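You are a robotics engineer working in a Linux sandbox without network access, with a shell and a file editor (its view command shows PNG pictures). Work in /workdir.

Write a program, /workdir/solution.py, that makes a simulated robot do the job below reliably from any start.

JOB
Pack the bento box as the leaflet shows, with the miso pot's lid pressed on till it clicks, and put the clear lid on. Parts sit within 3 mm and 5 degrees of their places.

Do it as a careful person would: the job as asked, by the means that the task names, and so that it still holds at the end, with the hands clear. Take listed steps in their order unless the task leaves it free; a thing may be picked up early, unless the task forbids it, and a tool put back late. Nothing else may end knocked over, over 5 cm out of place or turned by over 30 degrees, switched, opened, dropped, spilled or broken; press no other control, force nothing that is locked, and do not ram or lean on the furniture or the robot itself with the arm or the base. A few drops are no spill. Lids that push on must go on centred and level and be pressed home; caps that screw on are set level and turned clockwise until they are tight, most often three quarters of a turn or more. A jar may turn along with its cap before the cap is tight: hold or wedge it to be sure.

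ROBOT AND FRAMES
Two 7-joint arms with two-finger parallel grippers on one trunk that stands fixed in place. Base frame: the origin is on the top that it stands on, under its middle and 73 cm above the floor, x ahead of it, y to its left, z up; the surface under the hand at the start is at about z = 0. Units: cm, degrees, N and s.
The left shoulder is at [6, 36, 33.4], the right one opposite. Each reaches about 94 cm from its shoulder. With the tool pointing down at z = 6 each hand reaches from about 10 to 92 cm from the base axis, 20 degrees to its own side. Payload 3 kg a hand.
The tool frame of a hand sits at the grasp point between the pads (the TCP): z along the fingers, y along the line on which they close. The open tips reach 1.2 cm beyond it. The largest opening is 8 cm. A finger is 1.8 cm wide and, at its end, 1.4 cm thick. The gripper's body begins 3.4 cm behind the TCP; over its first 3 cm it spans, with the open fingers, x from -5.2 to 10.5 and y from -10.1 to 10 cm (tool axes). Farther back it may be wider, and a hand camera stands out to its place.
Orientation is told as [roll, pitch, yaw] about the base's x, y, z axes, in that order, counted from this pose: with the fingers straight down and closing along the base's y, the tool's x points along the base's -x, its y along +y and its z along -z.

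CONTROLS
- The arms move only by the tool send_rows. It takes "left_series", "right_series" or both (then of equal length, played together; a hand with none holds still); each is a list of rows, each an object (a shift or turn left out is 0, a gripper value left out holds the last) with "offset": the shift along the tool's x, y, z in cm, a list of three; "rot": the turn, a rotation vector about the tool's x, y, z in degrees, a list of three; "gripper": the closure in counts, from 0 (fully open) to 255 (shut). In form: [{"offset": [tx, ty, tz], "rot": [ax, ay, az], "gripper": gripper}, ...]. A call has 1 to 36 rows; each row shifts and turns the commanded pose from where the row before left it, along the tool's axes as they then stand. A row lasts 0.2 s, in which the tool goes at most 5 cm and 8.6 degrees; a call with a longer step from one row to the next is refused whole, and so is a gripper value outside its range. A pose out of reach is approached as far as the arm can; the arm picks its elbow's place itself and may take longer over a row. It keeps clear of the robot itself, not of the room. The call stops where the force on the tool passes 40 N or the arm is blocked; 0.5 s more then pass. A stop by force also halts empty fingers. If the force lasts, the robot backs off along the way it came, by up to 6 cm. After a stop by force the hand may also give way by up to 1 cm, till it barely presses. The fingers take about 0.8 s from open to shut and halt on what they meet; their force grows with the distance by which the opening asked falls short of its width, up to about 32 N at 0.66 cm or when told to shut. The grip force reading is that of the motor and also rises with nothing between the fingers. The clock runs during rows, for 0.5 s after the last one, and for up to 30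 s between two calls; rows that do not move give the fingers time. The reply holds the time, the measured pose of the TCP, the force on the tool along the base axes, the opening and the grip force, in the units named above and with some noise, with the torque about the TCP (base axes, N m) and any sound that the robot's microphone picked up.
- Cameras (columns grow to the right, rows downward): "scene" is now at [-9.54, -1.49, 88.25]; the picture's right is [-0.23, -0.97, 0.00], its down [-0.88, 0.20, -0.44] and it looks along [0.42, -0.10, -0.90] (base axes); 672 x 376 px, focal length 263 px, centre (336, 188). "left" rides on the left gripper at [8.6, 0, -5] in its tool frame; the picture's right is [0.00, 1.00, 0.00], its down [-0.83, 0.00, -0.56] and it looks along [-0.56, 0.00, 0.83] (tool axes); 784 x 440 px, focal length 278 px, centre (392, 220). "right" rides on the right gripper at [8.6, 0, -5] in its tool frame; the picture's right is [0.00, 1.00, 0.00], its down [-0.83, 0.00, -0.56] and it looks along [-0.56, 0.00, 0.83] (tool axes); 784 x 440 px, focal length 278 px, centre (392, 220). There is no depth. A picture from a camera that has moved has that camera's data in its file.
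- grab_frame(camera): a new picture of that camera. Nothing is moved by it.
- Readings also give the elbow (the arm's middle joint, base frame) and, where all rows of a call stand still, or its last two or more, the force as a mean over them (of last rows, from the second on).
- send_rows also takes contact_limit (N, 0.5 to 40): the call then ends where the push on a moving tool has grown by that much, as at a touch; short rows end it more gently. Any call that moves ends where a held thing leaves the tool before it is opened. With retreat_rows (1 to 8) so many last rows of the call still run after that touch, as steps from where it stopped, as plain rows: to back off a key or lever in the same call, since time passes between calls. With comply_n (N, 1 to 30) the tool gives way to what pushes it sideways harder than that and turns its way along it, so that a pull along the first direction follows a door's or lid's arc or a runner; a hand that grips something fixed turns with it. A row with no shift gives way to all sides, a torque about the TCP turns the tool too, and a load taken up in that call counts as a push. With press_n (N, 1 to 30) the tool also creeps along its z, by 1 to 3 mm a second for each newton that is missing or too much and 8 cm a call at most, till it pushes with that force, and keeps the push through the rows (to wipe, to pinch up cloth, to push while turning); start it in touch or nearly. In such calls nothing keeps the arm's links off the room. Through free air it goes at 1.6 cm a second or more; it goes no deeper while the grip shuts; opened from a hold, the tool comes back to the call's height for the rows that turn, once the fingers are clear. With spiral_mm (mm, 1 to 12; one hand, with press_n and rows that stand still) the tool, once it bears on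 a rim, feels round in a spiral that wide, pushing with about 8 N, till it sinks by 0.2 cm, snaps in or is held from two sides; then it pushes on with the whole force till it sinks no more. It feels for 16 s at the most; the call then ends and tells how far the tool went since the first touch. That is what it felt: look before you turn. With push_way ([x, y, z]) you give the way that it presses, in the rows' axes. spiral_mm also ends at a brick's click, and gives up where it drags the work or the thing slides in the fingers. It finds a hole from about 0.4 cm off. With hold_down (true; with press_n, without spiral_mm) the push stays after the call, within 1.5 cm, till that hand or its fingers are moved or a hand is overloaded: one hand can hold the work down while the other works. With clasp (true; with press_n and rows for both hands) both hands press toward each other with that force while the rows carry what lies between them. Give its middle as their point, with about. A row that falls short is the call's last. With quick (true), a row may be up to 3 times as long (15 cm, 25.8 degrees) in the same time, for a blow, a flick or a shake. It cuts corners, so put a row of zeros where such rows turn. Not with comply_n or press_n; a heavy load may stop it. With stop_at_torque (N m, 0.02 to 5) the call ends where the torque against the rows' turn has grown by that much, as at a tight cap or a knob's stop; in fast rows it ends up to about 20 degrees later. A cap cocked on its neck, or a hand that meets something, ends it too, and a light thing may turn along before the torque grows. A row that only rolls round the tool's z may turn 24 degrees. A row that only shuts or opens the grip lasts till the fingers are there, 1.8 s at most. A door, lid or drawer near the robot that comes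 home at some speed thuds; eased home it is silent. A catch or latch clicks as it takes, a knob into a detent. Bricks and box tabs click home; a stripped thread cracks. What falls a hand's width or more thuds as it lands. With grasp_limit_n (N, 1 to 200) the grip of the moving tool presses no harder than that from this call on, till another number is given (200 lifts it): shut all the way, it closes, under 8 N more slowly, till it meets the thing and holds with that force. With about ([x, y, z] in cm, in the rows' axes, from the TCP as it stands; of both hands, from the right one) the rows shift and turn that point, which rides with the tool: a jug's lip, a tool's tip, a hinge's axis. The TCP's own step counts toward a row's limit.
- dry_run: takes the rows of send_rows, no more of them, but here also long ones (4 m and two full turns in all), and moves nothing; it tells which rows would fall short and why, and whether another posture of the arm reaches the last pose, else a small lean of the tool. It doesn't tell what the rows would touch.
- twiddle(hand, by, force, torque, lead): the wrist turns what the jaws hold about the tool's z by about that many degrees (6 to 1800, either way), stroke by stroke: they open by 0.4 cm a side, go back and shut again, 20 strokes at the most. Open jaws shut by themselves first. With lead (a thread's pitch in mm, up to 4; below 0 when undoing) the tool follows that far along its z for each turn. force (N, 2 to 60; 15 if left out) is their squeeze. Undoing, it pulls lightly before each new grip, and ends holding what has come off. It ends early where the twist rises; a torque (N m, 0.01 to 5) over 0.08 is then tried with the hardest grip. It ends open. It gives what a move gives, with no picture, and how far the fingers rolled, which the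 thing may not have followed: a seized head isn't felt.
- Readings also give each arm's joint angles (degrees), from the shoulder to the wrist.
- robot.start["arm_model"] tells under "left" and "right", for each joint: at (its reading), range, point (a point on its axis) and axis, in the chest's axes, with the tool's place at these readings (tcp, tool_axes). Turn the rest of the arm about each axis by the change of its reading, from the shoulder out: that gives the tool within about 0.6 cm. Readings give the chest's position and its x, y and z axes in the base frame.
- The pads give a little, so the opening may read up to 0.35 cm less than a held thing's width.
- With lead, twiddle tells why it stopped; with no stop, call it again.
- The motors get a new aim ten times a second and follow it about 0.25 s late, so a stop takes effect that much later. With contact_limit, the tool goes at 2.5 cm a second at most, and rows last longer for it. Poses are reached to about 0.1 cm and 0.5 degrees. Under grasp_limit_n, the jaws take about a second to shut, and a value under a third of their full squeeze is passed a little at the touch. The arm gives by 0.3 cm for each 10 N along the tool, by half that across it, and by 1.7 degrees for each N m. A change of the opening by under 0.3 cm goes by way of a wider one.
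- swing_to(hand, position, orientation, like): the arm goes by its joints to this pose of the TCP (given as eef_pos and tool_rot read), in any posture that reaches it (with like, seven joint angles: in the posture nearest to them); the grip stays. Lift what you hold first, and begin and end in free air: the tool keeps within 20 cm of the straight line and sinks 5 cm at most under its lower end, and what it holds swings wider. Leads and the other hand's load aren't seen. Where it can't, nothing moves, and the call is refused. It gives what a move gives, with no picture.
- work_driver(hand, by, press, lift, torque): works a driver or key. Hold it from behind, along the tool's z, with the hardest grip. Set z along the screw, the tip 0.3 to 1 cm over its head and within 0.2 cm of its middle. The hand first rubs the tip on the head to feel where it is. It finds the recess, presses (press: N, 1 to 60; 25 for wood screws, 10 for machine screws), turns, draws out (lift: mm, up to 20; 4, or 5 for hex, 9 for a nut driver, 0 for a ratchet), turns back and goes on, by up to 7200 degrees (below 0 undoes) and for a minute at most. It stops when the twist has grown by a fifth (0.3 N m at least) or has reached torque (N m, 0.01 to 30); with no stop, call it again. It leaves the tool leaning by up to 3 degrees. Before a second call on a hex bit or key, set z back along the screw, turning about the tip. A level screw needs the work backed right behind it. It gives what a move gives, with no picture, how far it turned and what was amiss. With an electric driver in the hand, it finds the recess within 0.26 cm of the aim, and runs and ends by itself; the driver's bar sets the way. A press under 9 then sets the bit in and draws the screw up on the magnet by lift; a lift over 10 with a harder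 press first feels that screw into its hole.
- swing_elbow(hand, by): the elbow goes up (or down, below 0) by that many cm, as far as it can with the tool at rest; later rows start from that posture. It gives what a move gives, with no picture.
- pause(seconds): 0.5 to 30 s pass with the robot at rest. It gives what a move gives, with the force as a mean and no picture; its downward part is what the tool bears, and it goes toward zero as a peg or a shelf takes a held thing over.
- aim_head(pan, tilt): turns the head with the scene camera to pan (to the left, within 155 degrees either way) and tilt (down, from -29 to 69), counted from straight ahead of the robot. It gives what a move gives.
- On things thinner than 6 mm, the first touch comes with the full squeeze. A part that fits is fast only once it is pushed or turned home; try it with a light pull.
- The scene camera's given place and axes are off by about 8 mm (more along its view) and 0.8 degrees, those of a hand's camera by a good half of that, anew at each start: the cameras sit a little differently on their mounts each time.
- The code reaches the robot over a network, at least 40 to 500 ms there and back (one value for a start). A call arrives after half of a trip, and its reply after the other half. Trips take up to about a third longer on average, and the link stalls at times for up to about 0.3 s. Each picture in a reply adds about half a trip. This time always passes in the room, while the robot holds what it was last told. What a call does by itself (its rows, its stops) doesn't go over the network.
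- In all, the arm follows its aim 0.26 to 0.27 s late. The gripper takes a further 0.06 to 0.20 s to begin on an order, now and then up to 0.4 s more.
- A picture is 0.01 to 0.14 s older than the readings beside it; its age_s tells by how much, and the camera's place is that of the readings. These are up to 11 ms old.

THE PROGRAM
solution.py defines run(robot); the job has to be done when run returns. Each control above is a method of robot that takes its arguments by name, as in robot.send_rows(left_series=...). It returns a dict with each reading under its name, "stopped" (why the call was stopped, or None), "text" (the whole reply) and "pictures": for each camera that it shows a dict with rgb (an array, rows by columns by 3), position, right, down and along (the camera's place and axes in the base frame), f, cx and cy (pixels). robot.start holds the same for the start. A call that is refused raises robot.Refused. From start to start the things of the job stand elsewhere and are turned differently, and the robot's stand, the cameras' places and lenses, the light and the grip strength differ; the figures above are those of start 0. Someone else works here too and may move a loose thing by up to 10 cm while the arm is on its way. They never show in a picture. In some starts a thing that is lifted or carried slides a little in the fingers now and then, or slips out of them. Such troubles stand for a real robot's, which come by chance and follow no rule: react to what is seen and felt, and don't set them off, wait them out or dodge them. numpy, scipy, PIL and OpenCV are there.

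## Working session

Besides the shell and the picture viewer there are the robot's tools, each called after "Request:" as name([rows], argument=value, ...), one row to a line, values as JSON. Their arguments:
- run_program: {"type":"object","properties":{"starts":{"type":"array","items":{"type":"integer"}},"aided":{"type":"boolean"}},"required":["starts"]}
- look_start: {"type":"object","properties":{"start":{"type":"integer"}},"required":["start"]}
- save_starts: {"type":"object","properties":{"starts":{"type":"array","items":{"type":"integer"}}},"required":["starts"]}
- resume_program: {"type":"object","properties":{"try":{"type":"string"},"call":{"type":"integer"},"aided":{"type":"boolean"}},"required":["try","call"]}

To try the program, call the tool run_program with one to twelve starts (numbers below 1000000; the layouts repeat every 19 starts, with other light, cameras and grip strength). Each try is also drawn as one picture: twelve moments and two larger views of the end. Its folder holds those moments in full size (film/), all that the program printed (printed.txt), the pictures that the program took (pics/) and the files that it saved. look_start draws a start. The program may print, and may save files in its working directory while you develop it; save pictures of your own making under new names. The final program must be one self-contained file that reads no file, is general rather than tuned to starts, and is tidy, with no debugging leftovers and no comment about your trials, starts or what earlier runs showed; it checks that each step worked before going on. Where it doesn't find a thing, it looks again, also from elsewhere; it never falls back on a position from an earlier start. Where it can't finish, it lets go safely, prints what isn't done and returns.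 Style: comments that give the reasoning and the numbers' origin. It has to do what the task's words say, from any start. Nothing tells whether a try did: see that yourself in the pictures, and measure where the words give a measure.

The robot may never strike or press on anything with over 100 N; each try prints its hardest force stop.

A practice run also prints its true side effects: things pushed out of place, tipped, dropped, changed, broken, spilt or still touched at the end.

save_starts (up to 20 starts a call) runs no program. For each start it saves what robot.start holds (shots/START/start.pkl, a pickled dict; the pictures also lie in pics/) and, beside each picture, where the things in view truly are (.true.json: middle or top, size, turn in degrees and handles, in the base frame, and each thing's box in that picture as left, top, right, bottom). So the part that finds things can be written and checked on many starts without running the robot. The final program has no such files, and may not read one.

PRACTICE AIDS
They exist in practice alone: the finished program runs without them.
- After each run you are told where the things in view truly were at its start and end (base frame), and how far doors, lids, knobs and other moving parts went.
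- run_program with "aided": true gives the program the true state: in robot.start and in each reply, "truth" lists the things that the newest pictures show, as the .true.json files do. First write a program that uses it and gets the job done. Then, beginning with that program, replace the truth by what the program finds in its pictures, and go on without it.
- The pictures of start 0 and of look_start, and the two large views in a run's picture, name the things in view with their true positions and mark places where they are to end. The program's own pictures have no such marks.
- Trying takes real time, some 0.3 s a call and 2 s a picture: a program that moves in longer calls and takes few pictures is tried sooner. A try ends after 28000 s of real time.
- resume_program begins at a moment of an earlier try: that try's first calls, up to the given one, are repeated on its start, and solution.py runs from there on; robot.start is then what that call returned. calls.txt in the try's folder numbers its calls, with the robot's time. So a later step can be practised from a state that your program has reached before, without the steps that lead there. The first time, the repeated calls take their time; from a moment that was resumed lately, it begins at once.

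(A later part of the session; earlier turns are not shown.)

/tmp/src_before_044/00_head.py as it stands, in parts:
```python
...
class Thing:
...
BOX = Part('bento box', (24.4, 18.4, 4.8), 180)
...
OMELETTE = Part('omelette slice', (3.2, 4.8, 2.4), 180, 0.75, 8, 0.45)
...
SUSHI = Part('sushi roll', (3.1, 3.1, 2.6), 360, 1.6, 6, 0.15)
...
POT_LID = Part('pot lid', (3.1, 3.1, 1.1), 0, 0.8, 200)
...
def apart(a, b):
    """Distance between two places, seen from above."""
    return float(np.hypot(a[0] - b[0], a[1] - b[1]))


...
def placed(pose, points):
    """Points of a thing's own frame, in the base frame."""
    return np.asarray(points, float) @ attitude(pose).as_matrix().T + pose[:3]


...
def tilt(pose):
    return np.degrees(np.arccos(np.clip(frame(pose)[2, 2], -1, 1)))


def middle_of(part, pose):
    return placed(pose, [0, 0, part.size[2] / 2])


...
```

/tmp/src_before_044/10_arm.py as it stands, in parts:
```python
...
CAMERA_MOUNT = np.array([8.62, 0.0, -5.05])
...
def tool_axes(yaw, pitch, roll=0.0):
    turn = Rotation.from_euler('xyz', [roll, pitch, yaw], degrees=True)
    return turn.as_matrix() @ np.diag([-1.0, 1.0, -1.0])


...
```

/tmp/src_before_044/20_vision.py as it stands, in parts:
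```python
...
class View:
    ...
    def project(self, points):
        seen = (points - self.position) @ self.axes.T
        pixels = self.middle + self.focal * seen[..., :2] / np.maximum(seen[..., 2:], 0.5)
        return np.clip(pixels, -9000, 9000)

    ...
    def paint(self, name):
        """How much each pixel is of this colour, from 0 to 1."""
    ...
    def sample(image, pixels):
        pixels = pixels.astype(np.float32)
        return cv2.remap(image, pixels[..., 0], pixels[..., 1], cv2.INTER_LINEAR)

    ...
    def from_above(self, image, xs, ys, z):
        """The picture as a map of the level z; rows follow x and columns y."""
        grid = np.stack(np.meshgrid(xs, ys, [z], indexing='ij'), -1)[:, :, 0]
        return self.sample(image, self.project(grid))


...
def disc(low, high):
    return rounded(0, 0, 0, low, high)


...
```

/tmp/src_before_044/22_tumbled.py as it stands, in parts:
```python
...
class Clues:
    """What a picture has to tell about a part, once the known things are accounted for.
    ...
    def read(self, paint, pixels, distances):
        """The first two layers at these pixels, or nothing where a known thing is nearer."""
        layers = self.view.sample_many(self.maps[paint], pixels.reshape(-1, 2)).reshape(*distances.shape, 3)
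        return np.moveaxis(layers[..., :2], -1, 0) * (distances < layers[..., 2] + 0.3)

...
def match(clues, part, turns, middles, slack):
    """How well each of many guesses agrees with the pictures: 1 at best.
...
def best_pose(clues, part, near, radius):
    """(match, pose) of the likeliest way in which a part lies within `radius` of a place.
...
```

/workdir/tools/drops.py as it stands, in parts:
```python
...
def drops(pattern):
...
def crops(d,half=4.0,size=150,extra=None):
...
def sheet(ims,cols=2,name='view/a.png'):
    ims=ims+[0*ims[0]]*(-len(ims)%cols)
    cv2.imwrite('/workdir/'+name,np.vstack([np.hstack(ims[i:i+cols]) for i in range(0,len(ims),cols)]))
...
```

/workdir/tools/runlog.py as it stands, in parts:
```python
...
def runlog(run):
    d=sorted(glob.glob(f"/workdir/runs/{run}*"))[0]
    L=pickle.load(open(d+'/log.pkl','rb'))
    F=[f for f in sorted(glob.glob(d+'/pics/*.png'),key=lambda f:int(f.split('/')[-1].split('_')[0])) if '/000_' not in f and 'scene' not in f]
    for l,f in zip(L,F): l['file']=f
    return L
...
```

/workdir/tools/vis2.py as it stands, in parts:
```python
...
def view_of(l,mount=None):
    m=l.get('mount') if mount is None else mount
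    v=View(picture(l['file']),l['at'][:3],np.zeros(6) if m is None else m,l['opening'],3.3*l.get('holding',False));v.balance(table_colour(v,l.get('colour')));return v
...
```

```bash
cd /workdir; ls runs/044_start24/pics | grep -v json | sed -n '110,120p'; ls runs/044_start24/pics | grep -v json | wc -l; cat tools/drops.py | head -60; sed -n 1,140p src/20_vision.py
```

```text
526_right.png
528_right.png
530_right.png
532_right.png
536_right.png
556_right.png
558_right.png
560_right.png
562_right.png
564_right.png
571_right.png
199
exec(open('/workdir/tools/vis2.py').read())
import glob,os
def drops(pattern):
    out=[]
    for d in sorted(glob.glob('/workdir/runs/'+pattern)):
        r=os.path.basename(d);L=runlog(r)
        for i,l in enumerate(L):
            if l['tag'].startswith('search:') and i+4<len(L) and L[i+4]['tag'].startswith('round:'):
                name=l['tag'][7:];known=[p for n,p in l['things'] if n==name]
                c=[t for t in L[i+1]['truth'] if t['name']==name and all(apart(t['centre'],p)>1 for p in known)]
                cam=view_of(L[i+1]).position if 0 else L[i+1]['at'][:3]+tool_axes(*L[i+1]['at'][3:])@CAMERA_MOUNT
                t=min(c,key=lambda t:apart(t['centre'],cam)) if c else None
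                out.append(dict(run=r,i=i,name=name,search=l,round=L[i+1:i+5],truth=t,spot=np.array(t['centre']) if t else np.r_[cam[:2],1]))
    return out
def crops(d,half=4.0,size=150,extra=None):
    ims=[]
    for l in d['round']:
        v=view_of(l);u=v.project(d['spot']);h=int(half*v.focal/np.linalg.norm(v.position-d['spot']));k=size/(2*h)
        im=np.clip(v.rgb*200,0,255).astype(np.uint8)[:,:,::-1]
        M=np.array([[k,0,size/2-k*u[0]],[0,k,size/2-k*u[1]]]);im=cv2.warpAffine(im,M,(size,size),flags=cv2.INTER_CUBIC)
        if extra is not None:
            for p in extra(v): cv2.circle(im,tuple(np.round(M@np.r_[p,1]).astype(int)),0,(255,0,255),-1)
        ims.append(im)
    im=np.hstack(ims)
    cv2.putText(im,'%s %d %s'%(d['run'][4:].replace('start',''),d['i'],'t%d'%d['truth']['tilt'] if d['truth'] else ''),(2,12),0,0.42,(0,255,255),1)
    return im
def sheet(ims,cols=2,name='view/a.png'):
    ims=ims+[0*ims[0]]*(-len(ims)%cols)
    cv2.imwrite('/workdir/'+name,np.vstack([np.hstack(ims[i:i+cols]) for i in range(0,len(ims),cols)]))
def known_of(l):
    K=[Thing(BOX,l['box'])]
    for n,p in l['things']:
        part=PARTS[n];c=[t for t in l['truth'] if t['name']==n and apart(t['centre'],p)<1.5]
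        if c and c[0]['tilt']<5: p=tpose(c[0])
        K.append(Thing(part,p))
    return K
def centre(part,pose): return placed(pose,[0,0,part.size[2]/2])
def mesh_px(v,part,pose):
    out=[]
    for rings,_ in SOLIDS[part]:
        P=rings.reshape(-1,3)
        if part.size[0]<10:
            Q,_=outline(v,pose,P);out.append(v.project(placed(pose,Q)));out.append(v.project(placed(pose,rings[-3])))
        else: out.append(v.project(placed(pose,P)))
    return np.vstack(out)
import re
def known_all(run,l):
    m=[x for x in open('/workdir/runs/'+run+'/notes.txt') if x.startswith('leaflet')][-1]
    return known_of(l)+[Thing(SHEET,np.array(re.search(r'\[(.*?)\]',m)[1].split(),float))]
# ------------------------------------------------------------------ seeing

# Pictures are balanced so that the lit table has this colour, which makes rice white.
TABLE_COLOUR = np.array([0.89, 1.0, 0.95], np.float32)

# Colours as soft ranges (from none, to full, to full, to none) of hue, saturation, value.
ANY = (-999, -998, 998, 999)
PAINTS = {
    'dark': (ANY, ANY, (-2, -1, 0.32, 0.50)),
    'pitch': (ANY, ANY, (-2, -1, 0.13, 0.22)),
    'nori': (ANY, (-2, -1, 0.22, 0.31), (-2, -1, 0.38, 0.55)),
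    'grey': (ANY, (-2, -1, 0.045, 0.08), (0.36, 0.52, 9, 10)),
    'dusk': (ANY, (-2, -1, 0.045, 0.08), (0.18, 0.30, 9, 10)),
    'blush': ((-55, -35, 45, 70), (-2, -1, 0.14, 0.22), (0.36, 0.52, 9, 10)),
    'red': ((-28, -14, 9, 16), (0.26, 0.42, 2, 3), (0.06, 0.14, 9, 10)),
    'sheen': ((-40, -25, 8, 16), (0.06, 0.12, 2, 3), (0.85, 1.05, 9, 10)),
    'scarlet': ((0, 4, 14, 20), (0.45, 0.60, 2, 3), (0.10, 0.22, 9, 10)),
    'brown': ((4, 11, 27, 33), (0.16, 0.28, 0.68, 0.80), (0.04, 0.10, 0.80, 1.0)),
    'meat': ((4, 11, 27, 33), (0.16, 0.28, 0.68, 0.80), (0.04, 0.10, 0.50, 0.66)),
    'orange': ((15, 21, 33, 38), (0.42, 0.62, 2, 3), (0.10, 0.22, 9, 10)),
    'yellow': ((30, 36, 52, 62), (0.26, 0.40, 2, 3), (0.15, 0.30, 9, 10)),
    'green': ((60, 78, 125, 140), (0.20, 0.34, 2, 3), (0.05, 0.12, 9, 10)),
    'blue': ((200, 208, 232, 245), (0.46, 0.58, 2, 3), (0.10, 0.20, 9, 10)),
    'violet': ((211, 216, 290, 300), (0.16, 0.28, 2, 3), (0.08, 0.16, 9, 10)),
    'board': ((192, 200, 214, 222), (0.22, 0.30, 0.44, 0.52), (0.20, 0.32, 9, 10)),
    'print': (ANY, ANY, ANY),
    'table': ((70, 95, 165, 185), (0.04, 0.07, 0.16, 0.22), (0.35, 0.48, 9, 10)),
}
# White things turn pinkish in the light that the box's red floor throws back.
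MIXTURES = {'white': ('grey', 'blush'), 'black': ('nori', 'pitch'), 'rice': ('white', 'black'),
            'lacquer': ('red', 'sheen'), 'egg': ('yellow', 'orange'), 'china': ('white', 'dusk'),
            'cobalt': ('blue', 'violet'), 'filling': ('white', 'orange', 'green')}


class View:
    """A hand camera's picture with its place in the room."""

    def __init__(self, picture, tcp, mount, opening, load=0.0):
        self.raw = cv2.GaussianBlur(picture['rgb'].astype(np.float32), (0, 0), 0.7) + 1
        self.focal = picture['f']
        self.middle = np.array([picture['cx'], picture['cy']]) - 0.5   # as pixel indices
        axes = np.array([picture[k] for k in ('right', 'down', 'along')], float)
        c, s = heading(CAMERA_DOWN)
        self.tcp, self.tool = tcp, axes.T @ [[0, 1, 0], [-c, 0, -s], [-s, 0, c]]
        # The place given with a picture is about 1 mm aside from what the tool's
        # own reading implies, and it is that reading that the grip goes by.
        self.given = tcp + self.tool @ CAMERA_MOUNT, axes
        self.opening, self.load = opening, load   # how far a held thing reaches past the TCP
        self.rgb, self.hsv, self.paints = None, None, {}
        self.remount(mount)
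        self.mask_fingers()

    def remount(self, mount):
        """`mount`: the camera's shift and turn from where it is said to be, in its own axes."""
        position, axes = self.given
        self.position = position + mount[:3] @ axes
        self.axes = Rotation.from_rotvec(mount[3:], degrees=True).as_matrix().T @ axes

    def balance(self, table):
        self.rgb = self.raw * (TABLE_COLOUR / np.float32(table))
        self.hsv = cv2.cvtColor(self.rgb, cv2.COLOR_RGB2HSV)
        self.hsv[..., 0] = (self.hsv[..., 0] + 60) % 360 - 60

    def project(self, points):
        seen = (points - self.position) @ self.axes.T
        pixels = self.middle + self.focal * seen[..., :2] / np.maximum(seen[..., 2:], 0.5)
        return np.clip(pixels, -9000, 9000)

    def mask_fingers(self):
        """Sets `clear`, which is 1 where the fingers and their load don't hide the room."""
        clear = np.ones(self.raw.shape[:2], np.float32)
        # Each finger as two convex pieces, given by their sections (inner y, outer y, z).
        pieces = [[[x, side * (self.opening / 2 + y), z] for *ys, z in piece for y in ys for x in (-1, 1)]
                  for piece in (((0, 1.4, TIP), (0, 1.4, -0.6)), ((0, 1.4, -0.6), (1.5, 4.0, -4.5)))
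                  for side in (-1, 1)]
        if self.load:
            pieces.append(list(product((-1.7, 1.7), (-self.opening / 2, self.opening / 2), (-0.5, self.load))))
        for corners in pieces:
            hull = cv2.convexHull(self.project(np.array(corners) @ self.tool.T + self.tcp).astype(np.int32))
            cv2.fillConvexPoly(clear, hull, 0)
        self.clear = cv2.erode(clear, np.ones((7, 7)), borderValue=0)

    def paint(self, name):
        """How much each pixel is of this colour, from 0 to 1."""
        if name not in self.paints:
            if name in ('light', 'shade'):
                # These have no bounds: any step of a fifth in brightness makes an edge.
                share = np.log(self.hsv[..., 2]) * (1.5 if name == 'light' else -1.5)
            elif name in MIXTURES:
                share = np.minimum(sum(self.paint(part) for part in MIXTURES[name]), 1)
            else:
                share = 1
                for k, (a, b, c, d) in enumerate(PAINTS[name]):
                    value = self.hsv[..., k]
                    share = share * np.clip(np.minimum((value - a) / (b - a), (d - value) / (d - c)), 0, 1)
            self.paints[name] = share
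        return self.paints[name]

    @staticmethod
    def sample(image, pixels):
        pixels = pixels.astype(np.float32)
        return cv2.remap(image, pixels[..., 0], pixels[..., 1], cv2.INTER_LINEAR)

    def sample_many(self, image, pixels):
        """Like `sample`, of three layers, for a list of pixels that may be longer than OpenCV takes."""
        rows = np.resize(pixels, (len(pixels) // 1000 + 1, 1000, 2))
        return self.sample(image, rows).reshape(-1, 3)[:len(pixels)]

    def from_above(self, image, xs, ys, z):
        """The picture as a map of the level z; rows follow x and columns y."""
        grid = np.stack(np.meshgrid(xs, ys, [z], indexing='ij'), -1)[:, :, 0]
        return self.sample(image, self.project(grid))


def ring(a, b, z, corner=None):
    """Points round a rectangle with rounded corners (a circle if none is given), at height z."""
    corner = a / 2 if corner is None else corner
    directions = heading(np.arange(3.75, 360, 7.5)).T
    points = np.sign(directions) * [a / 2 - corner, b / 2 - corner] + corner * directions
    if a > 10:
        # A long side may pass behind the camera; it needs points on its visible part.
        points = np.vstack(np.linspace(points, np.roll(points, 1, 0), 10, endpoint=False))
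    return np.c_[points, np.full(len(points), z)]


def turned(*profile):
    """Points on a round body, from (diameter, height) pairs."""
    return np.vstack([ring(width, width, z) for width, z in profile])


def ball(width, height):
    angles = np.radians(np.arange(-84, 90, 12))
    return turned(*zip(width * np.cos(angles), height / 2 * (1 + np.sin(angles))))


def slab(a, b, corner, low, high):
    return np.vstack([ring(a, b, low, corner), ring(a, b, high, corner)])


def loaf(*profile):
```

```bash
cd /workdir; cat tools/vis2.py | head -50; cat > /tmp/s1.py <<'E'
exec(open('/workdir/tools/drops.py').read())
L=runlog('044_start24')
ims=[]
def crop(l,spot,half=2.2,size=260):
    v=view_of(l);u=v.project(spot);h=half*v.focal/np.linalg.norm(v.position-spot);k=size/(2*h)
    im=np.clip(v.rgb*170,0,255).astype(np.uint8)[:,:,::-1]
    M=np.array([[k,0,size/2-k*u[0]],[0,k,size/2-k*u[1]]]);return cv2.warpAffine(im,M,(size,size),flags=cv2.INTER_CUBIC),v
def score(view,part,pose):
    x, y = np.mgrid[-1.4:1.41:0.04, -1.4:1.41:0.04]
    face = placed(pose, np.stack([x, y, 0 * x + part.size[2]], -1))
    light = np.log(view.sample(view.rgb, view.project(face)).sum(2) + 0.01)
    lines = cv2.morphologyEx(light, cv2.MORPH_BLACKHAT, cv2.getStructuringElement(cv2.MORPH_ELLIPSE, (7, 7)))
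    return np.percentile(lines[disc(0.8 * (part is not OMELETTE), 1.2)(x, y)], 90)
for k in (112,113,114,115,157,160,177,179):
    l=L[k];ts=[t for t in l['truth'] if t['name']=='sushi roll'];cam=l['at']
    t=min(ts,key=lambda t:apart(t['centre'],cam)) if k<160 else [t for t in ts if (t['tilt']>90)==(k!=177)][0]
    im,v=crop(l,np.array(t['centre'])+[0,0,1.3]);ims.append(im)
    print(k,l['tag'],t['centre'],t['tilt'],score(v,SUSHI,np.r_[t['centre'][:2],t['centre'][2]-1.3,0]))
print(score(view_of(L[112]),SUSHI,np.array([40.81,29.09,0,0])))
sheet(ims,4)
E
python3 /tmp/s1.py
```

```text
exec(open('/workdir/tools/vis.py').read())
def view_of(l,mount=None):
    m=l.get('mount') if mount is None else mount
    v=View(picture(l['file']),l['at'][:3],np.zeros(6) if m is None else m,l['opening'],3.3*l.get('holding',False));v.balance(table_colour(v,l.get('colour')));return v
def truth_of(l,name): return [tpose(t) for t in l['truth'] if t['name']==name]
112 look_round [40.9, 29.0, 1.3] 180 0.039806545
113 look_round [40.9, 29.0, 1.3] 180 0.02480483
114 look_round [40.9, 29.0, 1.3] 180 0.015215397
115 look_round [40.9, 29.0, 1.3] 180 0.022802532
157 sight [40.9, 29.0, 1.3] 180 0.018376052
160 inspect [20.5, -8.8, 1.8] 180 0.022299588
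177 inspect [21.0, -5.2, 1.8] 0 0.0838117
179 inspect [20.5, -8.8, 1.8] 180 0.028173447
0.040938556
```

View /workdir/view/a.png

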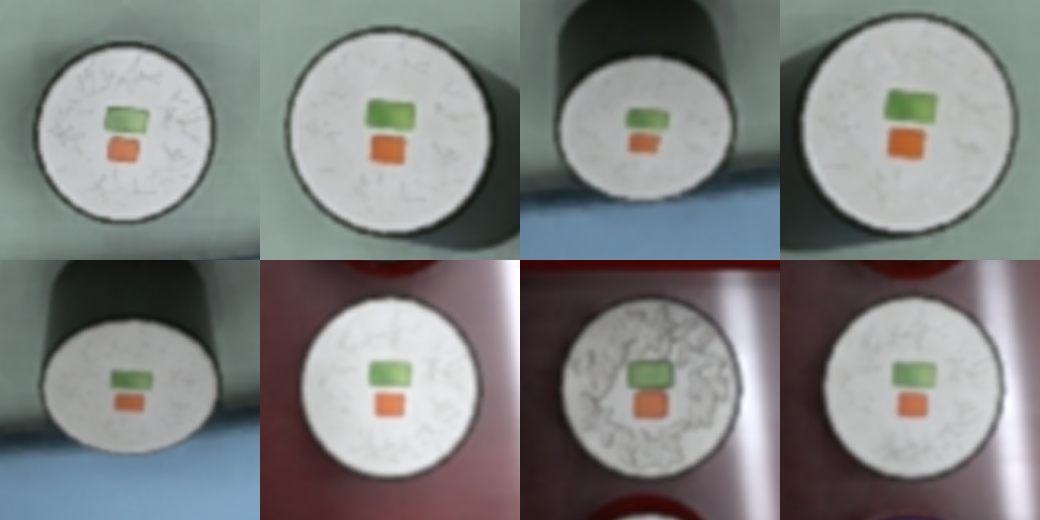

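```bash
cd /workdir; cat > /tmp/s2.py <<'E'
exec(open('/workdir/tools/drops.py').read())
import collections
def score(view,part,pose):
    x, y = np.mgrid[-1.4:1.41:0.04, -1.4:1.41:0.04]
    face = placed(pose, np.stack([x, y, 0 * x + part.size[2]], -1))
    px=view.project(face)
    if view.sample(view.clear,px).min()<0.9: return np.nan
    light = np.log(view.sample(view.rgb, px).sum(2) + 0.01)
    lines = cv2.morphologyEx(light, cv2.MORPH_BLACKHAT, cv2.getStructuringElement(cv2.MORPH_ELLIPSE, (7, 7)))
    return np.percentile(lines[disc(0.8 * (part is not OMELETTE), 1.2)(x, y)], 90)
out=[]
for d in sorted(glob.glob('/workdir/runs/0[34]*')):
    r=os.path.basename(d)
    if not os.path.exists(d+'/log.pkl'): continue
    try: L=runlog(r)
    except Exception as e: continue
    i=0
    while i<len(L)-3:
        l=L[i]
        if all(L[i+k]['tag'].startswith(('look_round','round:')) for k in range(4)) and 'file' in L[i+3]:
            cam=l['at'][:3]+tool_axes(*l['at'][3:])@CAMERA_MOUNT
            ts=[t for t in l['truth'] if t['name'] in('sushi roll','omelette slice','pot lid') and (t['tilt']<8 or t['tilt']>172) and apart(t['centre'],cam)<(6 if t['tilt']>90 else 4) and cam[2]<20]
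            if ts:
                V=[view_of(L[i+k]) for k in range(4)]
                for t in ts:
                    part=PARTS[t['name']];pose=np.r_[t['centre'][:2],t['centre'][2]-part.size[2]/2,t['yaw']]
                    out.append((t['name'],t['tilt']>90,r,i,[round(float(score(v,part,pose)),3) for v in V]))
            i+=4
        else: i+=1
for o in sorted(out,key=lambda o:(o[0],o[1],o[4][0])): print(o)
E
time python3 /tmp/s2.py 2>&1 | tail -120 | cut -c1-120
```

```text
('omelette slice', False, '041_start36', 287, [0.063, 0.068, 0.032, 0.063])
('omelette slice', False, '042_start36', 144, [0.065, 0.06, 0.035, 0.055])
('omelette slice', False, '041_start36', 119, [0.067, 0.056, 0.039, 0.06])
('omelette slice', False, '041_start36', 294, [0.068, 0.052, 0.032, 0.056])
('omelette slice', False, '041_start25', 42, [0.069, 0.068, 0.036, 0.072])
('omelette slice', False, '039_start45', 47, [0.07, 0.068, 0.037, 0.063])
('omelette slice', False, '041_start36', 301, [0.07, 0.052, 0.033, 0.062])
('omelette slice', False, '041_start36', 315, [0.073, 0.065, 0.024, 0.053])
('omelette slice', False, '041_start36', 333, [0.075, 0.065, 0.047, 0.067])
('omelette slice', False, '041_start36', 321, [0.076, 0.062, 0.045, 0.065])
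('omelette slice', False, '041_start25', 66, [0.077, 0.07, 0.042, 0.063])
('omelette slice', False, '041_start36', 345, [0.078, 0.068, 0.045, 0.067])
('omelette slice', False, '040_start30', 74, [0.081, 0.068, 0.046, 0.079])
('omelette slice', False, '044_start20', 34, [0.099, 0.096, 0.063, 0.091])
('omelette slice', False, '040_start20', 40, [0.101, 0.085, 0.06, 0.091])
('omelette slice', False, '041_start33', 74, [0.11, 0.09, 0.08, 0.093])
('omelette slice', False, '041_start34', 91, [0.115, 0.099, 0.079, 0.103])
('omelette slice', False, '042_start34', 220, [0.115, 0.099, 0.061, 0.103])
('omelette slice', False, '044_start23', 42, [0.115, 0.106, 0.059, 0.092])
('omelette slice', False, '041_start36', 276, [0.116, 0.086, 0.131, 0.107])
('omelette slice', False, '042_start36', 206, [0.119, 0.112, 0.085, 0.125])
('omelette slice', False, '039_start43', 13, [0.12, 0.112, 0.085, 0.108])
('omelette slice', False, '042_start36', 211, [0.12, 0.105, 0.097, 0.075])
('omelette slice', False, '039_start42', 73, [0.123, 0.108, 0.056, 0.127])
('omelette slice', False, '042_start36', 206, [0.126, 0.119, 0.065, 0.115])
('omelette slice', False, '041_start36', 276, [0.127, 0.115, 0.073, 0.108])
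('omelette slice', False, '041_start29', 103, [0.135, 0.119, 0.123, 0.118])
('omelette slice', False, '041_start36', 280, [0.137, 0.087, 0.079, 0.1])
('omelette slice', False, '038_start40', 60, [0.139, 0.13, 0.048, 0.12])
('omelette slice', False, '044_start24', 95, [0.154, 0.116, 0.097, 0.129])
('omelette slice', True, '042_start36', 95, [0.003, 0.004, 0.011, 0.005])
('omelette slice', True, '042_start36', 91, [0.004, 0.005, 0.005, 0.005])
('omelette slice', True, '042_start36', 111, [0.004, 0.007, 0.005, 0.006])
('omelette slice', True, '042_start36', 118, [0.004, 0.007, 0.004, 0.006])
('omelette slice', True, '042_start36', 125, [0.004, 0.006, 0.005, 0.006])
('omelette slice', True, '042_start36', 132, [0.004, 0.007, 0.007, 0.006])
('omelette slice', True, '039_start44', 19, [0.005, 0.007, 0.005, 0.006])
('omelette slice', True, '039_start44', 13, [0.006, 0.009, 0.006, 0.007])
('omelette slice', True, '041_start33', 62, [0.006, 0.006, 0.005, 0.006])
('omelette slice', True, '042_start36', 104, [0.007, 0.006, 0.006, 0.005])
('sushi roll', False, '042_start36', 278, [0.04, 0.04, 0.026, 0.052])
('sushi roll', False, '042_start36', 302, [0.047, 0.04, 0.032, 0.049])
('sushi roll', False, '039_start49', 66, [0.05, 0.083, 0.025, 0.066])
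('sushi roll', False, '041_start25', 118, [0.051, 0.043, 0.028, 0.074])
('sushi roll', False, '039_start47', 72, [0.065, 0.101, 0.039, 0.045])
('sushi roll', False, '041_start36', 287, [0.066, 0.076, 0.022, 0.077])
('sushi roll', False, '039_start49', 60, [0.067, 0.077, 0.031, 0.065])
('sushi roll', False, '041_start36', 301, [0.067, 0.057, 0.022, 0.072])
('sushi roll', False, '041_start33', 193, [0.068, 0.065, 0.057, 0.103])
('sushi roll', False, '041_start33', 200, [0.068, 0.075, 0.051, 0.116])
('sushi roll', False, '041_start36', 294, [0.068, 0.064, 0.027, 0.066])
('sushi roll', False, '041_start33', 130, [0.071, 0.092, 0.039, 0.094])
('sushi roll', False, '039_start44', 19, [0.072, nan, 0.05, 0.102])
('sushi roll', False, '041_start33', 207, [0.073, 0.079, 0.051, 0.115])
('sushi roll', False, '041_start33', 172, [0.074, 0.063, 0.121, 0.1])
('sushi roll', False, '041_start33', 186, [0.08, 0.073, 0.07, 0.107])
('sushi roll', False, '041_start33', 179, [0.082, 0.067, 0.048, 0.111])
('sushi roll', False, '042_start38', 164, [0.082, 0.079, 0.055, 0.116])
('sushi roll', False, '039_start44', 13, [0.086, 0.063, 0.054, 0.107])
('sushi roll', False, '042_start34', 247, [0.09, 0.073, 0.078, 0.137])
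('sushi roll', False, '042_start34', 225, [0.092, 0.075, 0.079, 0.128])
('sushi roll', False, '039_start43', 45, [0.108, 0.079, 0.084, 0.166])
('sushi roll', False, '038_start41', 62, [0.113, 0.092, 0.095, 0.121])
('sushi roll', False, '040_start23', 100, [0.115, 0.071, 0.071, 0.164])
('sushi roll', False, '041_start29', 103, [0.139, 0.125, 0.147, 0.171])
('sushi roll', True, '042_start36', 253, [0.003, 0.012, 0.007, 0.009])
('sushi roll', True, '042_start36', 237, [0.007, 0.011, 0.003, 0.007])
('sushi roll', True, '042_start36', 247, [0.012, 0.007, 0.002, 0.007])
('sushi roll', True, '042_start36', 220, [0.015, 0.006, 0.001, 0.005])
('sushi roll', True, '042_start36', 266, [0.017, 0.012, 0.003, 0.012])
('sushi roll', True, '042_start36', 290, [0.022, 0.011, 0.005, 0.008])
('sushi roll', True, '039_start46', 50, [0.023, 0.026, 0.014, 0.022])
('sushi roll', True, '042_start36', 260, [0.023, 0.01, 0.003, 0.009])
('sushi roll', True, '042_start36', 226, [0.024, 0.011, 0.004, 0.007])
('sushi roll', True, '044_start24', 112, [0.04, 0.025, 0.015, 0.022])
real	0m7.104s
user	0m6.546s
sys	0m0.636s
```

```bash
cd /workdir; cat > /tmp/s3.py <<'E'
exec(open('/tmp/s2.py').read().split('out=[]')[0])
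ims=[]
for d in sorted(glob.glob('/workdir/runs/0[34]*')):
    r=os.path.basename(d)
    if not os.path.exists(d+'/log.pkl'): continue
    try: L=runlog(r)
    except Exception as e: continue
    i=0;n=0
    while i<len(L)-3:
        l=L[i]
        if all(L[i+k]['tag'].startswith(('look_round','round:')) for k in range(4)) and 'file' in L[i+3]:
            cam=l['at'][:3]+tool_axes(*l['at'][3:])@CAMERA_MOUNT
            v=view_of(l)
            if cam[2]<20 and n<3:
                xs,ys=np.arange(cam[0]-7,cam[0]+7,.1),np.arange(cam[1]-7,cam[1]+7,.1)
                m=cv2.blur(v.from_above(v.paint('cobalt'),xs,ys,1.3),(21,21))
                if m.max()>0.8:
                    V=[view_of(L[i+k]) for k in range(4)];cl=[Clues(v,POT_LID,[Thing(BOX,l['box'])]) for v in V]
                    a,b=np.unravel_index(m.argmax(),m.shape)
                    s,pose=best_pose(cl,POT_LID,np.array([xs[a],ys[b],1]),2)
                    if tilt(pose)<40:
                        n+=1;sc=[round(float(score(v,POT_LID,pose)),3) for v in V];print(len(ims),r,i,'%.2f tilt %.0f'%(s,tilt(pose)),sc)
                        ims.append(crops(dict(round=L[i:i+4],spot=middle_of(POT_LID,pose),run='    %d'%len(ims),i=i,truth=None),2.2,100))
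            i+=4
        else: i+=1
sheet(ims,3)
E
time python3 /tmp/s3.py 2>&1 | tail -50 | cut -c1-120
```

```text
0 038_start41 70 0.85 tilt 28 [0.274, 0.562, 0.331, 0.241]
1 039_start42 99 0.88 tilt 21 [0.003, 0.007, 0.005, 0.004]
2 039_start43 65 0.97 tilt 2 [0.004, 0.004, 0.005, 0.005]
3 039_start44 54 0.89 tilt 5 [0.005, 0.005, 0.004, 0.006]
4 039_start45 81 0.99 tilt 9 [0.341, 0.144, 0.077, 0.384]
5 039_start46 71 1.00 tilt 2 [0.01, 0.008, 0.046, 0.005]
6 039_start47 72 0.78 tilt 22 [0.114, 0.35, 0.036, 0.248]
7 039_start48 49 0.90 tilt 20 [nan, nan, 0.005, nan]
8 039_start48 90 0.96 tilt 17 [0.071, 0.214, 0.235, 0.17]
9 039_start49 84 0.86 tilt 22 [0.129, 0.176, 0.069, 0.464]
10 041_start33 224 0.99 tilt 6 [0.003, 0.004, 0.003, 0.003]
11 042_start32 108 0.96 tilt 4 [0.005, 0.006, 0.003, 0.005]
12 042_start32 112 0.94 tilt 6 [0.005, 0.004, 0.004, 0.005]
13 042_start34 287 1.00 tilt 3 [0.06, 0.298, 0.354, 0.3]
14 042_start34 299 0.99 tilt 4 [0.005, 0.005, 0.004, 0.004]
real	0m44.717s
user	0m46.076s
sys	0m0.540s
```

```bash
cd /workdir; cat > /tmp/s4.py <<'E'
import glob,re,numpy as np,os
np.set_printoptions(precision=2,suppress=True)
E={}
for d in sorted(glob.glob('/workdir/runs/04[0-9]_*')):
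    N=open(d+'/notes.txt').read().split('\n');last=None
    for i,n in enumerate(N):
        m=re.match(r'RESULT meatball \[(.*?)\].*true \[(.*?)\] tilt (\d+)',n)
        if m:
            c=re.match(r'RESULT orange side cup \[(.*?)\].*true \[(.*?)\]',N[i+1])
            if c:
                e,t,ce,ct=[np.array(x.split(),float)[:2] for x in (m[1],m[2],c[1],c[2])]
                last=(e,t,ce,ct,int(m[3]));E.setdefault(min(int(m[3])//18,2),[]).append(np.hypot(*((e-ce)-(t-ct))))
    if last: e,t,ce,ct,ti=last;print(os.path.basename(d),'tilt %3d est %.2f true %.2f | cup %.2f %.2f | between est %.2f true %.2f'%(ti,np.hypot(*e),np.hypot(*t),np.hypot(*ce),np.hypot(*ct),np.hypot(*(e-ce)),np.hypot(*(t-ct))))
for k,v in E.items(): print(k,len(v),np.percentile(v,[50,90,100]))
E
python3 /tmp/s4.py; grep -n -A22 "^MODELS\|^SHAPES\|^LOOKS" src/20_vision.py | head -70; grep -n -A55 "^def fit" src/20_vision.py
```

```text
040_start100 tilt   0 est 0.17 true 0.18 | cup 0.08 0.05 | between est 0.21 true 0.14
040_start20 tilt  10 est 0.22 true 0.17 | cup 0.16 0.09 | between est 0.11 true 0.13
040_start21 tilt   0 est 0.19 true 0.21 | cup 0.04 0.12 | between est 0.15 true 0.10
040_start22 tilt  26 est 0.19 true 0.17 | cup 0.16 0.23 | between est 0.24 true 0.22
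040_start23 tilt  97 est 0.20 true 0.17 | cup 0.16 0.14 | between est 0.04 true 0.15
040_start25 tilt  26 est 0.05 true 0.10 | cup 0.14 0.04 | between est 0.14 true 0.13
040_start26 tilt  26 est 0.20 true 0.13 | cup 0.05 0.02 | between est 0.20 true 0.13
040_start27 tilt   0 est 0.15 true 0.19 | cup 0.05 0.08 | between est 0.19 true 0.22
040_start28 tilt  10 est 0.13 true 0.22 | cup 0.16 0.17 | between est 0.19 true 0.23
040_start29 tilt  10 est 0.07 true 0.09 | cup 0.02 0.03 | between est 0.05 true 0.10
040_start30 tilt   0 est 0.13 true 0.17 | cup 0.15 0.16 | between est 0.15 true 0.14
040_start31 tilt   0 est 0.10 true 0.14 | cup 0.10 0.17 | between est 0.18 true 0.28
041_start25 tilt  26 est 0.10 true 0.14 | cup 0.17 0.17 | between est 0.09 true 0.10
041_start29 tilt 133 est 0.15 true 0.10 | cup 0.09 0.10 | between est 0.06 true 0.00
041_start33 tilt   0 est 0.11 true 0.12 | cup 0.06 0.04 | between est 0.08 true 0.15
041_start34 tilt  10 est 0.21 true 0.13 | cup 0.00 0.05 | between est 0.21 true 0.15
041_start35 tilt  57 est 0.19 true 0.23 | cup 0.04 0.12 | between est 0.22 true 0.32
041_start36 tilt 114 est 0.05 true 0.18 | cup 0.04 0.04 | between est 0.05 true 0.14
042_start29 tilt  26 est 0.16 true 0.21 | cup 0.11 0.18 | between est 0.07 true 0.10
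042_start32 tilt   0 est 0.13 true 0.14 | cup 0.08 0.10 | between est 0.17 true 0.23
042_start34 tilt   0 est 0.07 true 0.11 | cup 0.09 0.11 | between est 0.06 true 0.00
042_start35 tilt  97 est 0.15 true 0.05 | cup 0.03 0.05 | between est 0.13 true 0.10
042_start36 tilt  10 est 0.09 true 0.16 | cup 0.03 0.09 | between est 0.06 true 0.10
042_start38 tilt  10 est 0.13 true 0.22 | cup 0.08 0.17 | between est 0.06 true 0.10
044_start19 tilt   0 est 0.13 true 0.09 | cup 0.05 0.13 | between est 0.17 true 0.14
044_start20 tilt  96 est 0.10 true 0.15 | cup 0.03 0.06 | between est 0.12 true 0.20
044_start21 tilt  26 est 0.09 true 0.16 | cup 0.13 0.16 | between est 0.22 true 0.30
044_start22 tilt   0 est 0.08 true 0.00 | cup 0.08 0.00 | between est 0.12 true 0.00
044_start23 tilt   0 est 0.05 true 0.11 | cup 0.11 0.11 | between est 0.12 true 0.00
044_start24 tilt  26 est 0.17 true 0.30 | cup 0.05 0.14 | between est 0.14 true 0.29
044_start25 tilt  26 est 0.13 true 0.09 | cup 0.13 0.09 | between est 0.07 true 0.10
044_start26 tilt   0 est 0.06 true 0.12 | cup 0.10 0.12 | between est 0.04 true 0.00
044_start29 tilt  26 est 0.07 true 0.09 | cup 0.09 0.09 | between est 0.06 true 0.10
044_start32 tilt   0 est 0.09 true 0.05 | cup 0.05 0.07 | between est 0.09 true 0.09
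0 86 [0.08 0.14 0.16]
1 107 [0.12 0.17 1.14]
2 23 [0.17 0.26 0.32]
185:LOOKS = {
186-    BOX: Look([('dark', 0.8, 4.8, rounded(24.4, 18.4, 0.8, -0.7, -0.1)),
187-               ('dark', -0.7, 4.0, rounded(24.4, 18.4, 0.8, 0.8, 1.6)),
188-               ('red', 0.4, 0.5, rounded(24.4, 18.4, 0.8, -9, -2))],
189-              [('dark', np.vstack([ring(23.8, 17.8, 0, 0.8), ring(24.42, 18.42, 4.55, 0.8),
190-                                   ring(24.3, 18.3, 4.68, 0.8)]))]),
191-    CLEAR_LID: Look([('dark', 0.7, 1.0, rounded(25.4, 19.4, 0, -0.45, 0)),
192-                     ('dark', 0.4, 3.0, rounded(6, 1.2, 0, -9, -0.1)),
193-                     ('dark', -0.7, 1.0, rounded(25.4, 19.4, 0, -2.4, -1.4)),
194-                     ('dark', -0.4, 1.0, rounded(25.4, 19.4, 0, 0.8, 1.4))],
195-                    [('dark', slab(25.35, 19.33, 0.01, 0, 1.27))]),
196-    SHEET: Look([('grey', 1.3, 1.0, lambda x, y: (abs(x) < 20.5) & (abs(y - 1.2) < 0.8)),
197-                 ('grey', -1.0, 0.0, lambda x, y: (abs(x) < 20.5) & (abs(y + 1.0) < 0.6)),
198-                 ('grey', -0.5, 0.5, lambda x, y: (abs(abs(x) - 22.5) < 0.9) & (abs(y) < 0.9))],
199-                [('grey', np.array([[x, LEAN * z, z] for x in np.linspace(-21, 21, 15)
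200-                                    for z in np.linspace(0.45, 26.2, 15)]))]),
201-    LONG_DIVIDER: divider_look(23.4),
202-    SHORT_DIVIDER: divider_look(17.4),
203-    RICE: Look([('black', 0.5, 2.4, rounded(2.4, 1.7, 0, -9, 0)),
204-                ('white', 0.5, 2.4, lambda x, y: (abs(x) < 1.1) & (abs(y - 1.7) < 0.5)),
205-                ('white', 0.5, 2.4, lambda x, y: (abs(x) < 1.1) & (abs(y + 1.7) < 0.5)),
206-                ('white', -0.5, 2.4, rounded(2.4, 1.7, 0, -9, 0)),
207-                ('rice', -0.4, 1.8, lambda x, y: (abs(x) < 1.5) & (abs(abs(y) - 3.3) < 0.4))],
350:def fit(view, part, pose, free=(0, 1, 3), reach=0.6, strict=True):
351-    """Moves the `free` numbers of a pose till the outlines lie on the picture's edges.
352-
353-    Gives the pose and its support.
354-    """
355-    pose, free, look = np.array(pose, float), list(free), LOOKS[part]
356-    for reach in (reach, reach * 0.6, min(reach * 0.35, 0.2), 0.15):
357-        edges = find_edges(view, pose, look.bodies, max(reach, 2 * look.lumps))
358-        if len(edges.points) < 10:
359-            return pose, 0.0
360-
361-        def residuals(change):
362-            moved = pose.copy()
363-            moved[free] += change
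364-            # The small pull keeps in place what the visible edges leave open.
365-            return np.append(misfit(edges, moved), 0.2 * change)
366-        scale = max(0.5 + 3 * (reach - 0.15), look.lumps * pixels_per_cm(view, pose))
367-        pose[free] += least_squares(residuals, np.zeros(len(free)), loss='cauchy',
368-                                    f_scale=scale, max_nfev=12).x
369-    return pose, support(edges, pose, part, strict)
370-
371-
372-def filling_turn(view, pose):
373-    """A sushi roll's yaw: the way from its green filling to its orange one. None if unseen."""
374-    steps = np.arange(-0.9, 0.91, 0.05)
375-    offsets = np.stack(np.meshgrid(steps, steps, indexing='ij'), -1)
376-    colour = view.from_above(view.rgb, pose[0] + steps, pose[1] + steps, pose[2] + 2.57)
377-    warmth = (colour[..., 0] - colour[..., 1]) / (colour.max() + 1e-6)
378-    middles = []
379-    for side in (-warmth, warmth):
380-        weight = np.maximum(side - side.max() / 2, 0)
381-        if not side.max() > 0.06:
382-            return None
383-        middles.append(np.tensordot(weight, offsets) / weight.sum())
384-    return bearing(middles[1] - middles[0])
385-
386-
387-def between_ends(view, part, pose):
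388-    """A divider's pose slid to midway between its ends. None unless both are seen.
389-
390-    Glare can pale an end too much for `fit`, but it stays redder than the table.
391-    """
392-    shifts, falls = np.arange(-3, 3.01, 0.02), []
393-    for end in (-1, 1):
394-        line = np.c_[end * part.size[0] / 2 + shifts, 0 * shifts, 0 * shifts + part.size[2]]
395-        pixels = view.project(placed(pose, line))[None]
396-        red, green, _ = view.sample(view.rgb, pixels)[0].T + 1e-3
397-        fall = -end * gaussian_filter1d((red - green) / (red + green), 5, order=1)
398-        falls.append(np.maximum(fall, 0) * view.sample(view.clear, pixels)[0])
399-    both = np.sqrt(falls[0] * falls[1])
400-    return compose(pose, np.array([shifts[both.argmax()], 0, 0, 0])) if both.max() > 0.004 else None
401-
402-
403-def table_colour(view, known=None):
404-    """The lit table's colour in this picture: the commonest tint on the work area.
405-
```

```bash
cd /workdir; sed -n '/^29[6-9] /p;/^30[0-9] /p;/^31[0-1] /p' runs/044_start22/trace.txt | cut -c1-200; python3 - <<'E'
import re,glob,numpy as np
for d in sorted(glob.glob('/workdir/runs/044_*')):
    out=[];last=0
    for n in open(d+'/trace.txt'):
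        m=re.match(r'(\d+) t\d+ \S+ (\w) (\S+) n\d+ at \[(.*?)\].* J \[(.*?)\]',n)
        if m:
            J=np.array(m[5].split(),float)
            if abs(J[2])>55 and abs(last)<=55: out.append('%s %s %s %s J3 %d'%(m[1],m[2],m[3].split('/')[-2],np.array(m[4].split(),float)[:5].round().astype(int),J[2]))
            last=J[2]
    print(d[-11:],*out,sep='\n   ')
E
```

```text
296 t507 send_ r nudge/stroke/trim n1 at [26.7 -6.2  4.8 95.4  0.  -0.1] e [ 0.1  -0.05 -0.03 -0.    0.03 -0.2 ] o0.00 F [-0.4  0.3 -0.6] J [ 47  12   6 161 -10   7 -33] 
297 t508 send_ r nudge/stroke/feel_to n7 at [26.6 -6.2  4.3 95.4  0.1  0. ] e [ 0.09 -0.    0.44  0.07  0.13 -0.2 ] o0.00 F [0.5 0.4 0.5] J [ 48  13   5 161 -11   6 -32] stopped in row 5 (right hand):
298 t510 send_ r nudge/stroke/drag n5 at [26.7 -6.   4.3 94.4  0.   0. ] e [-0.03  0.04  0.    0.15 -0.1   0.  ] o0.00 F [-0.2  0.1  3.5] J [ 48  13   5 160 -10   6 -32] 
299 t512 send_ r nudge/stroke/rise n3 at [26.7 -6.   8.4 94.4  0.   0. ] e [-0.02 -0.04 -0.13  0.    0.    0.  ] o0.00 F [-0.5 -0.4  0.1] J [ 44   4  11 162  -3  14 -37] 
300 t514 send_ r look_down_on/look_from/travel n6 at [30.6  0.8 16.9 94.2 34.2  0.2] e [-0.05 -0.1  -0.04 -0.2   0.    0.2 ] o8.01 F [-0.2  0.1 -1.1] J [ 51  13  12 126 -20  73 -19] 
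302 t516 send_ r look_down_on/look_from/travel n3 at [26.4 -0.3  9.9 94.1 24.1 -0.2] e [ 0.07 -0.03  0.06 -0.3   0.1  -0.2 ] o8.01 F [-0.2 -0.5  0.8] J [ 50  13  13 139 -20  51 -15] 
304 t518 send_ r advance/lift_elbow/swing n2 at [26.4 -0.4 15.8 94.1 23.9 -0.1] e [ 0.07 -0.11 -0.18 -0.3  -0.1  -0.1 ] o8.01 F [-0.7  1.2 -0.8] J [ 50   5  15 139 -15  58 -19] 
305 t519 swing r advance/lift_elbow/swing n0 at [26.3 -0.3 22.  94.5  0.1  0.1] e [ -0.03  -0.03   6.     0.1  -23.9    0.1 ] o8.01 F [ 0.6 -0.7  0.5] J [ 59 -13   2 152   1  42 -35] 
306 dry_run right bring/choose/can_follow every row is in reach
307 t523 send_ r sight/hover/travel n12 at [23.9 26.2  7.5 78.3  0.   0.1] e [-0.08 -0.02 -0.06  0.3   0.    0.1 ] o4.49 F [ 0.4 -0.8  0.8] J [ 67  38   8 104  -7  38   0] 
309 t525 send_ r take/close_on/feel_to n5 at [23.9 26.1  5.2 76.4  0.   0.1] e [-0.03 -0.05  0.02  0.32  0.    0.2 ] o4.49 F [-0.4 -0.7 -0.5] J [ 67  40   7 104  -8  36   2] 
310 t529 send_ r take/close_on/feel_to n5 at [23.9 26.2  3.1 76.3  0.  -0.2] e [-0.   -0.01  0.15  0.23  0.    0.  ] o4.49 F [ 0.5  0.3 -0.3] J [  14   99   85   97 -100   86   36] 
311 t530 send_ r take/close_on/trim n1 at [23.9 26.2  3.  76.4  0.  -0.2] e [-0.04  0.    0.12  0.28  0.   -0.13] o4.49 F [ 0.  -0.9  0. ] J [  14   99   85   97 -100   86   36] 
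044_start19
   293 r lift_elbow [ 28  12  16 122 -18] J3 59
   368 l look_from [  32   -9   15 -180    0] J3 64
   379 l carry [ 28  12   8 -89   0] J3 58
044_start20
   162 r look_from [22 19  9 92 32] J3 74
   165 r look_from [22 18  9 92 32] J3 59
   171 r lift_elbow [33 24 16 92 32] J3 56
   399 l look_from [ 29  -4  15 180   0] J3 60
044_start21
   433 l look_from [  32   -5   15 -180    0] J3 64
044_start22
   310 r close_on [24 26  3 76  0] J3 85
044_start23
   443 l look_from [ 31  -4  15 180   0] J3 63
044_start24
   442 r lift_elbow [17 12 12 89 28] J3 91
   481 r look_from [22 10 12 71  5] J3 61
   625 l look_from [ 22  -4  17 180  34] J3 73
   698 l look_from [ 22   0  10 -98  24] J3 57
044_start25
   571 l look_from [  26   -2   17 -180   34] J3 68
   585 l carry [ 30  -2  12 -85   0] J3 64
   595 l release [ 30  -2  10 -86   0] J3 56
   600 l press [ 30  -2  11 -86   0] J3 60
044_start26
   139 l look_from [  30   -4   15 -180    0] J3 62
044_start29
   121 l look_from [  26    3   17 -135   34] J3 61
   141 l look_from [ 28  17   9 -83  32] J3 62
   149 l look_from [ 28  23   9 -83  32] J3 82
   175 r look_from [ 27  22   9 135  30] J3 60
   203 r look_from [ 29  33  14 180  20] J3 58
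   301 r look_from [  29   32   15 -180   17] J3 58
   640 l carry [  29    6   12 -169    0] J3 87
044_start32
   343 l look_from [  26   -4   15 -180    0] J3 60
```

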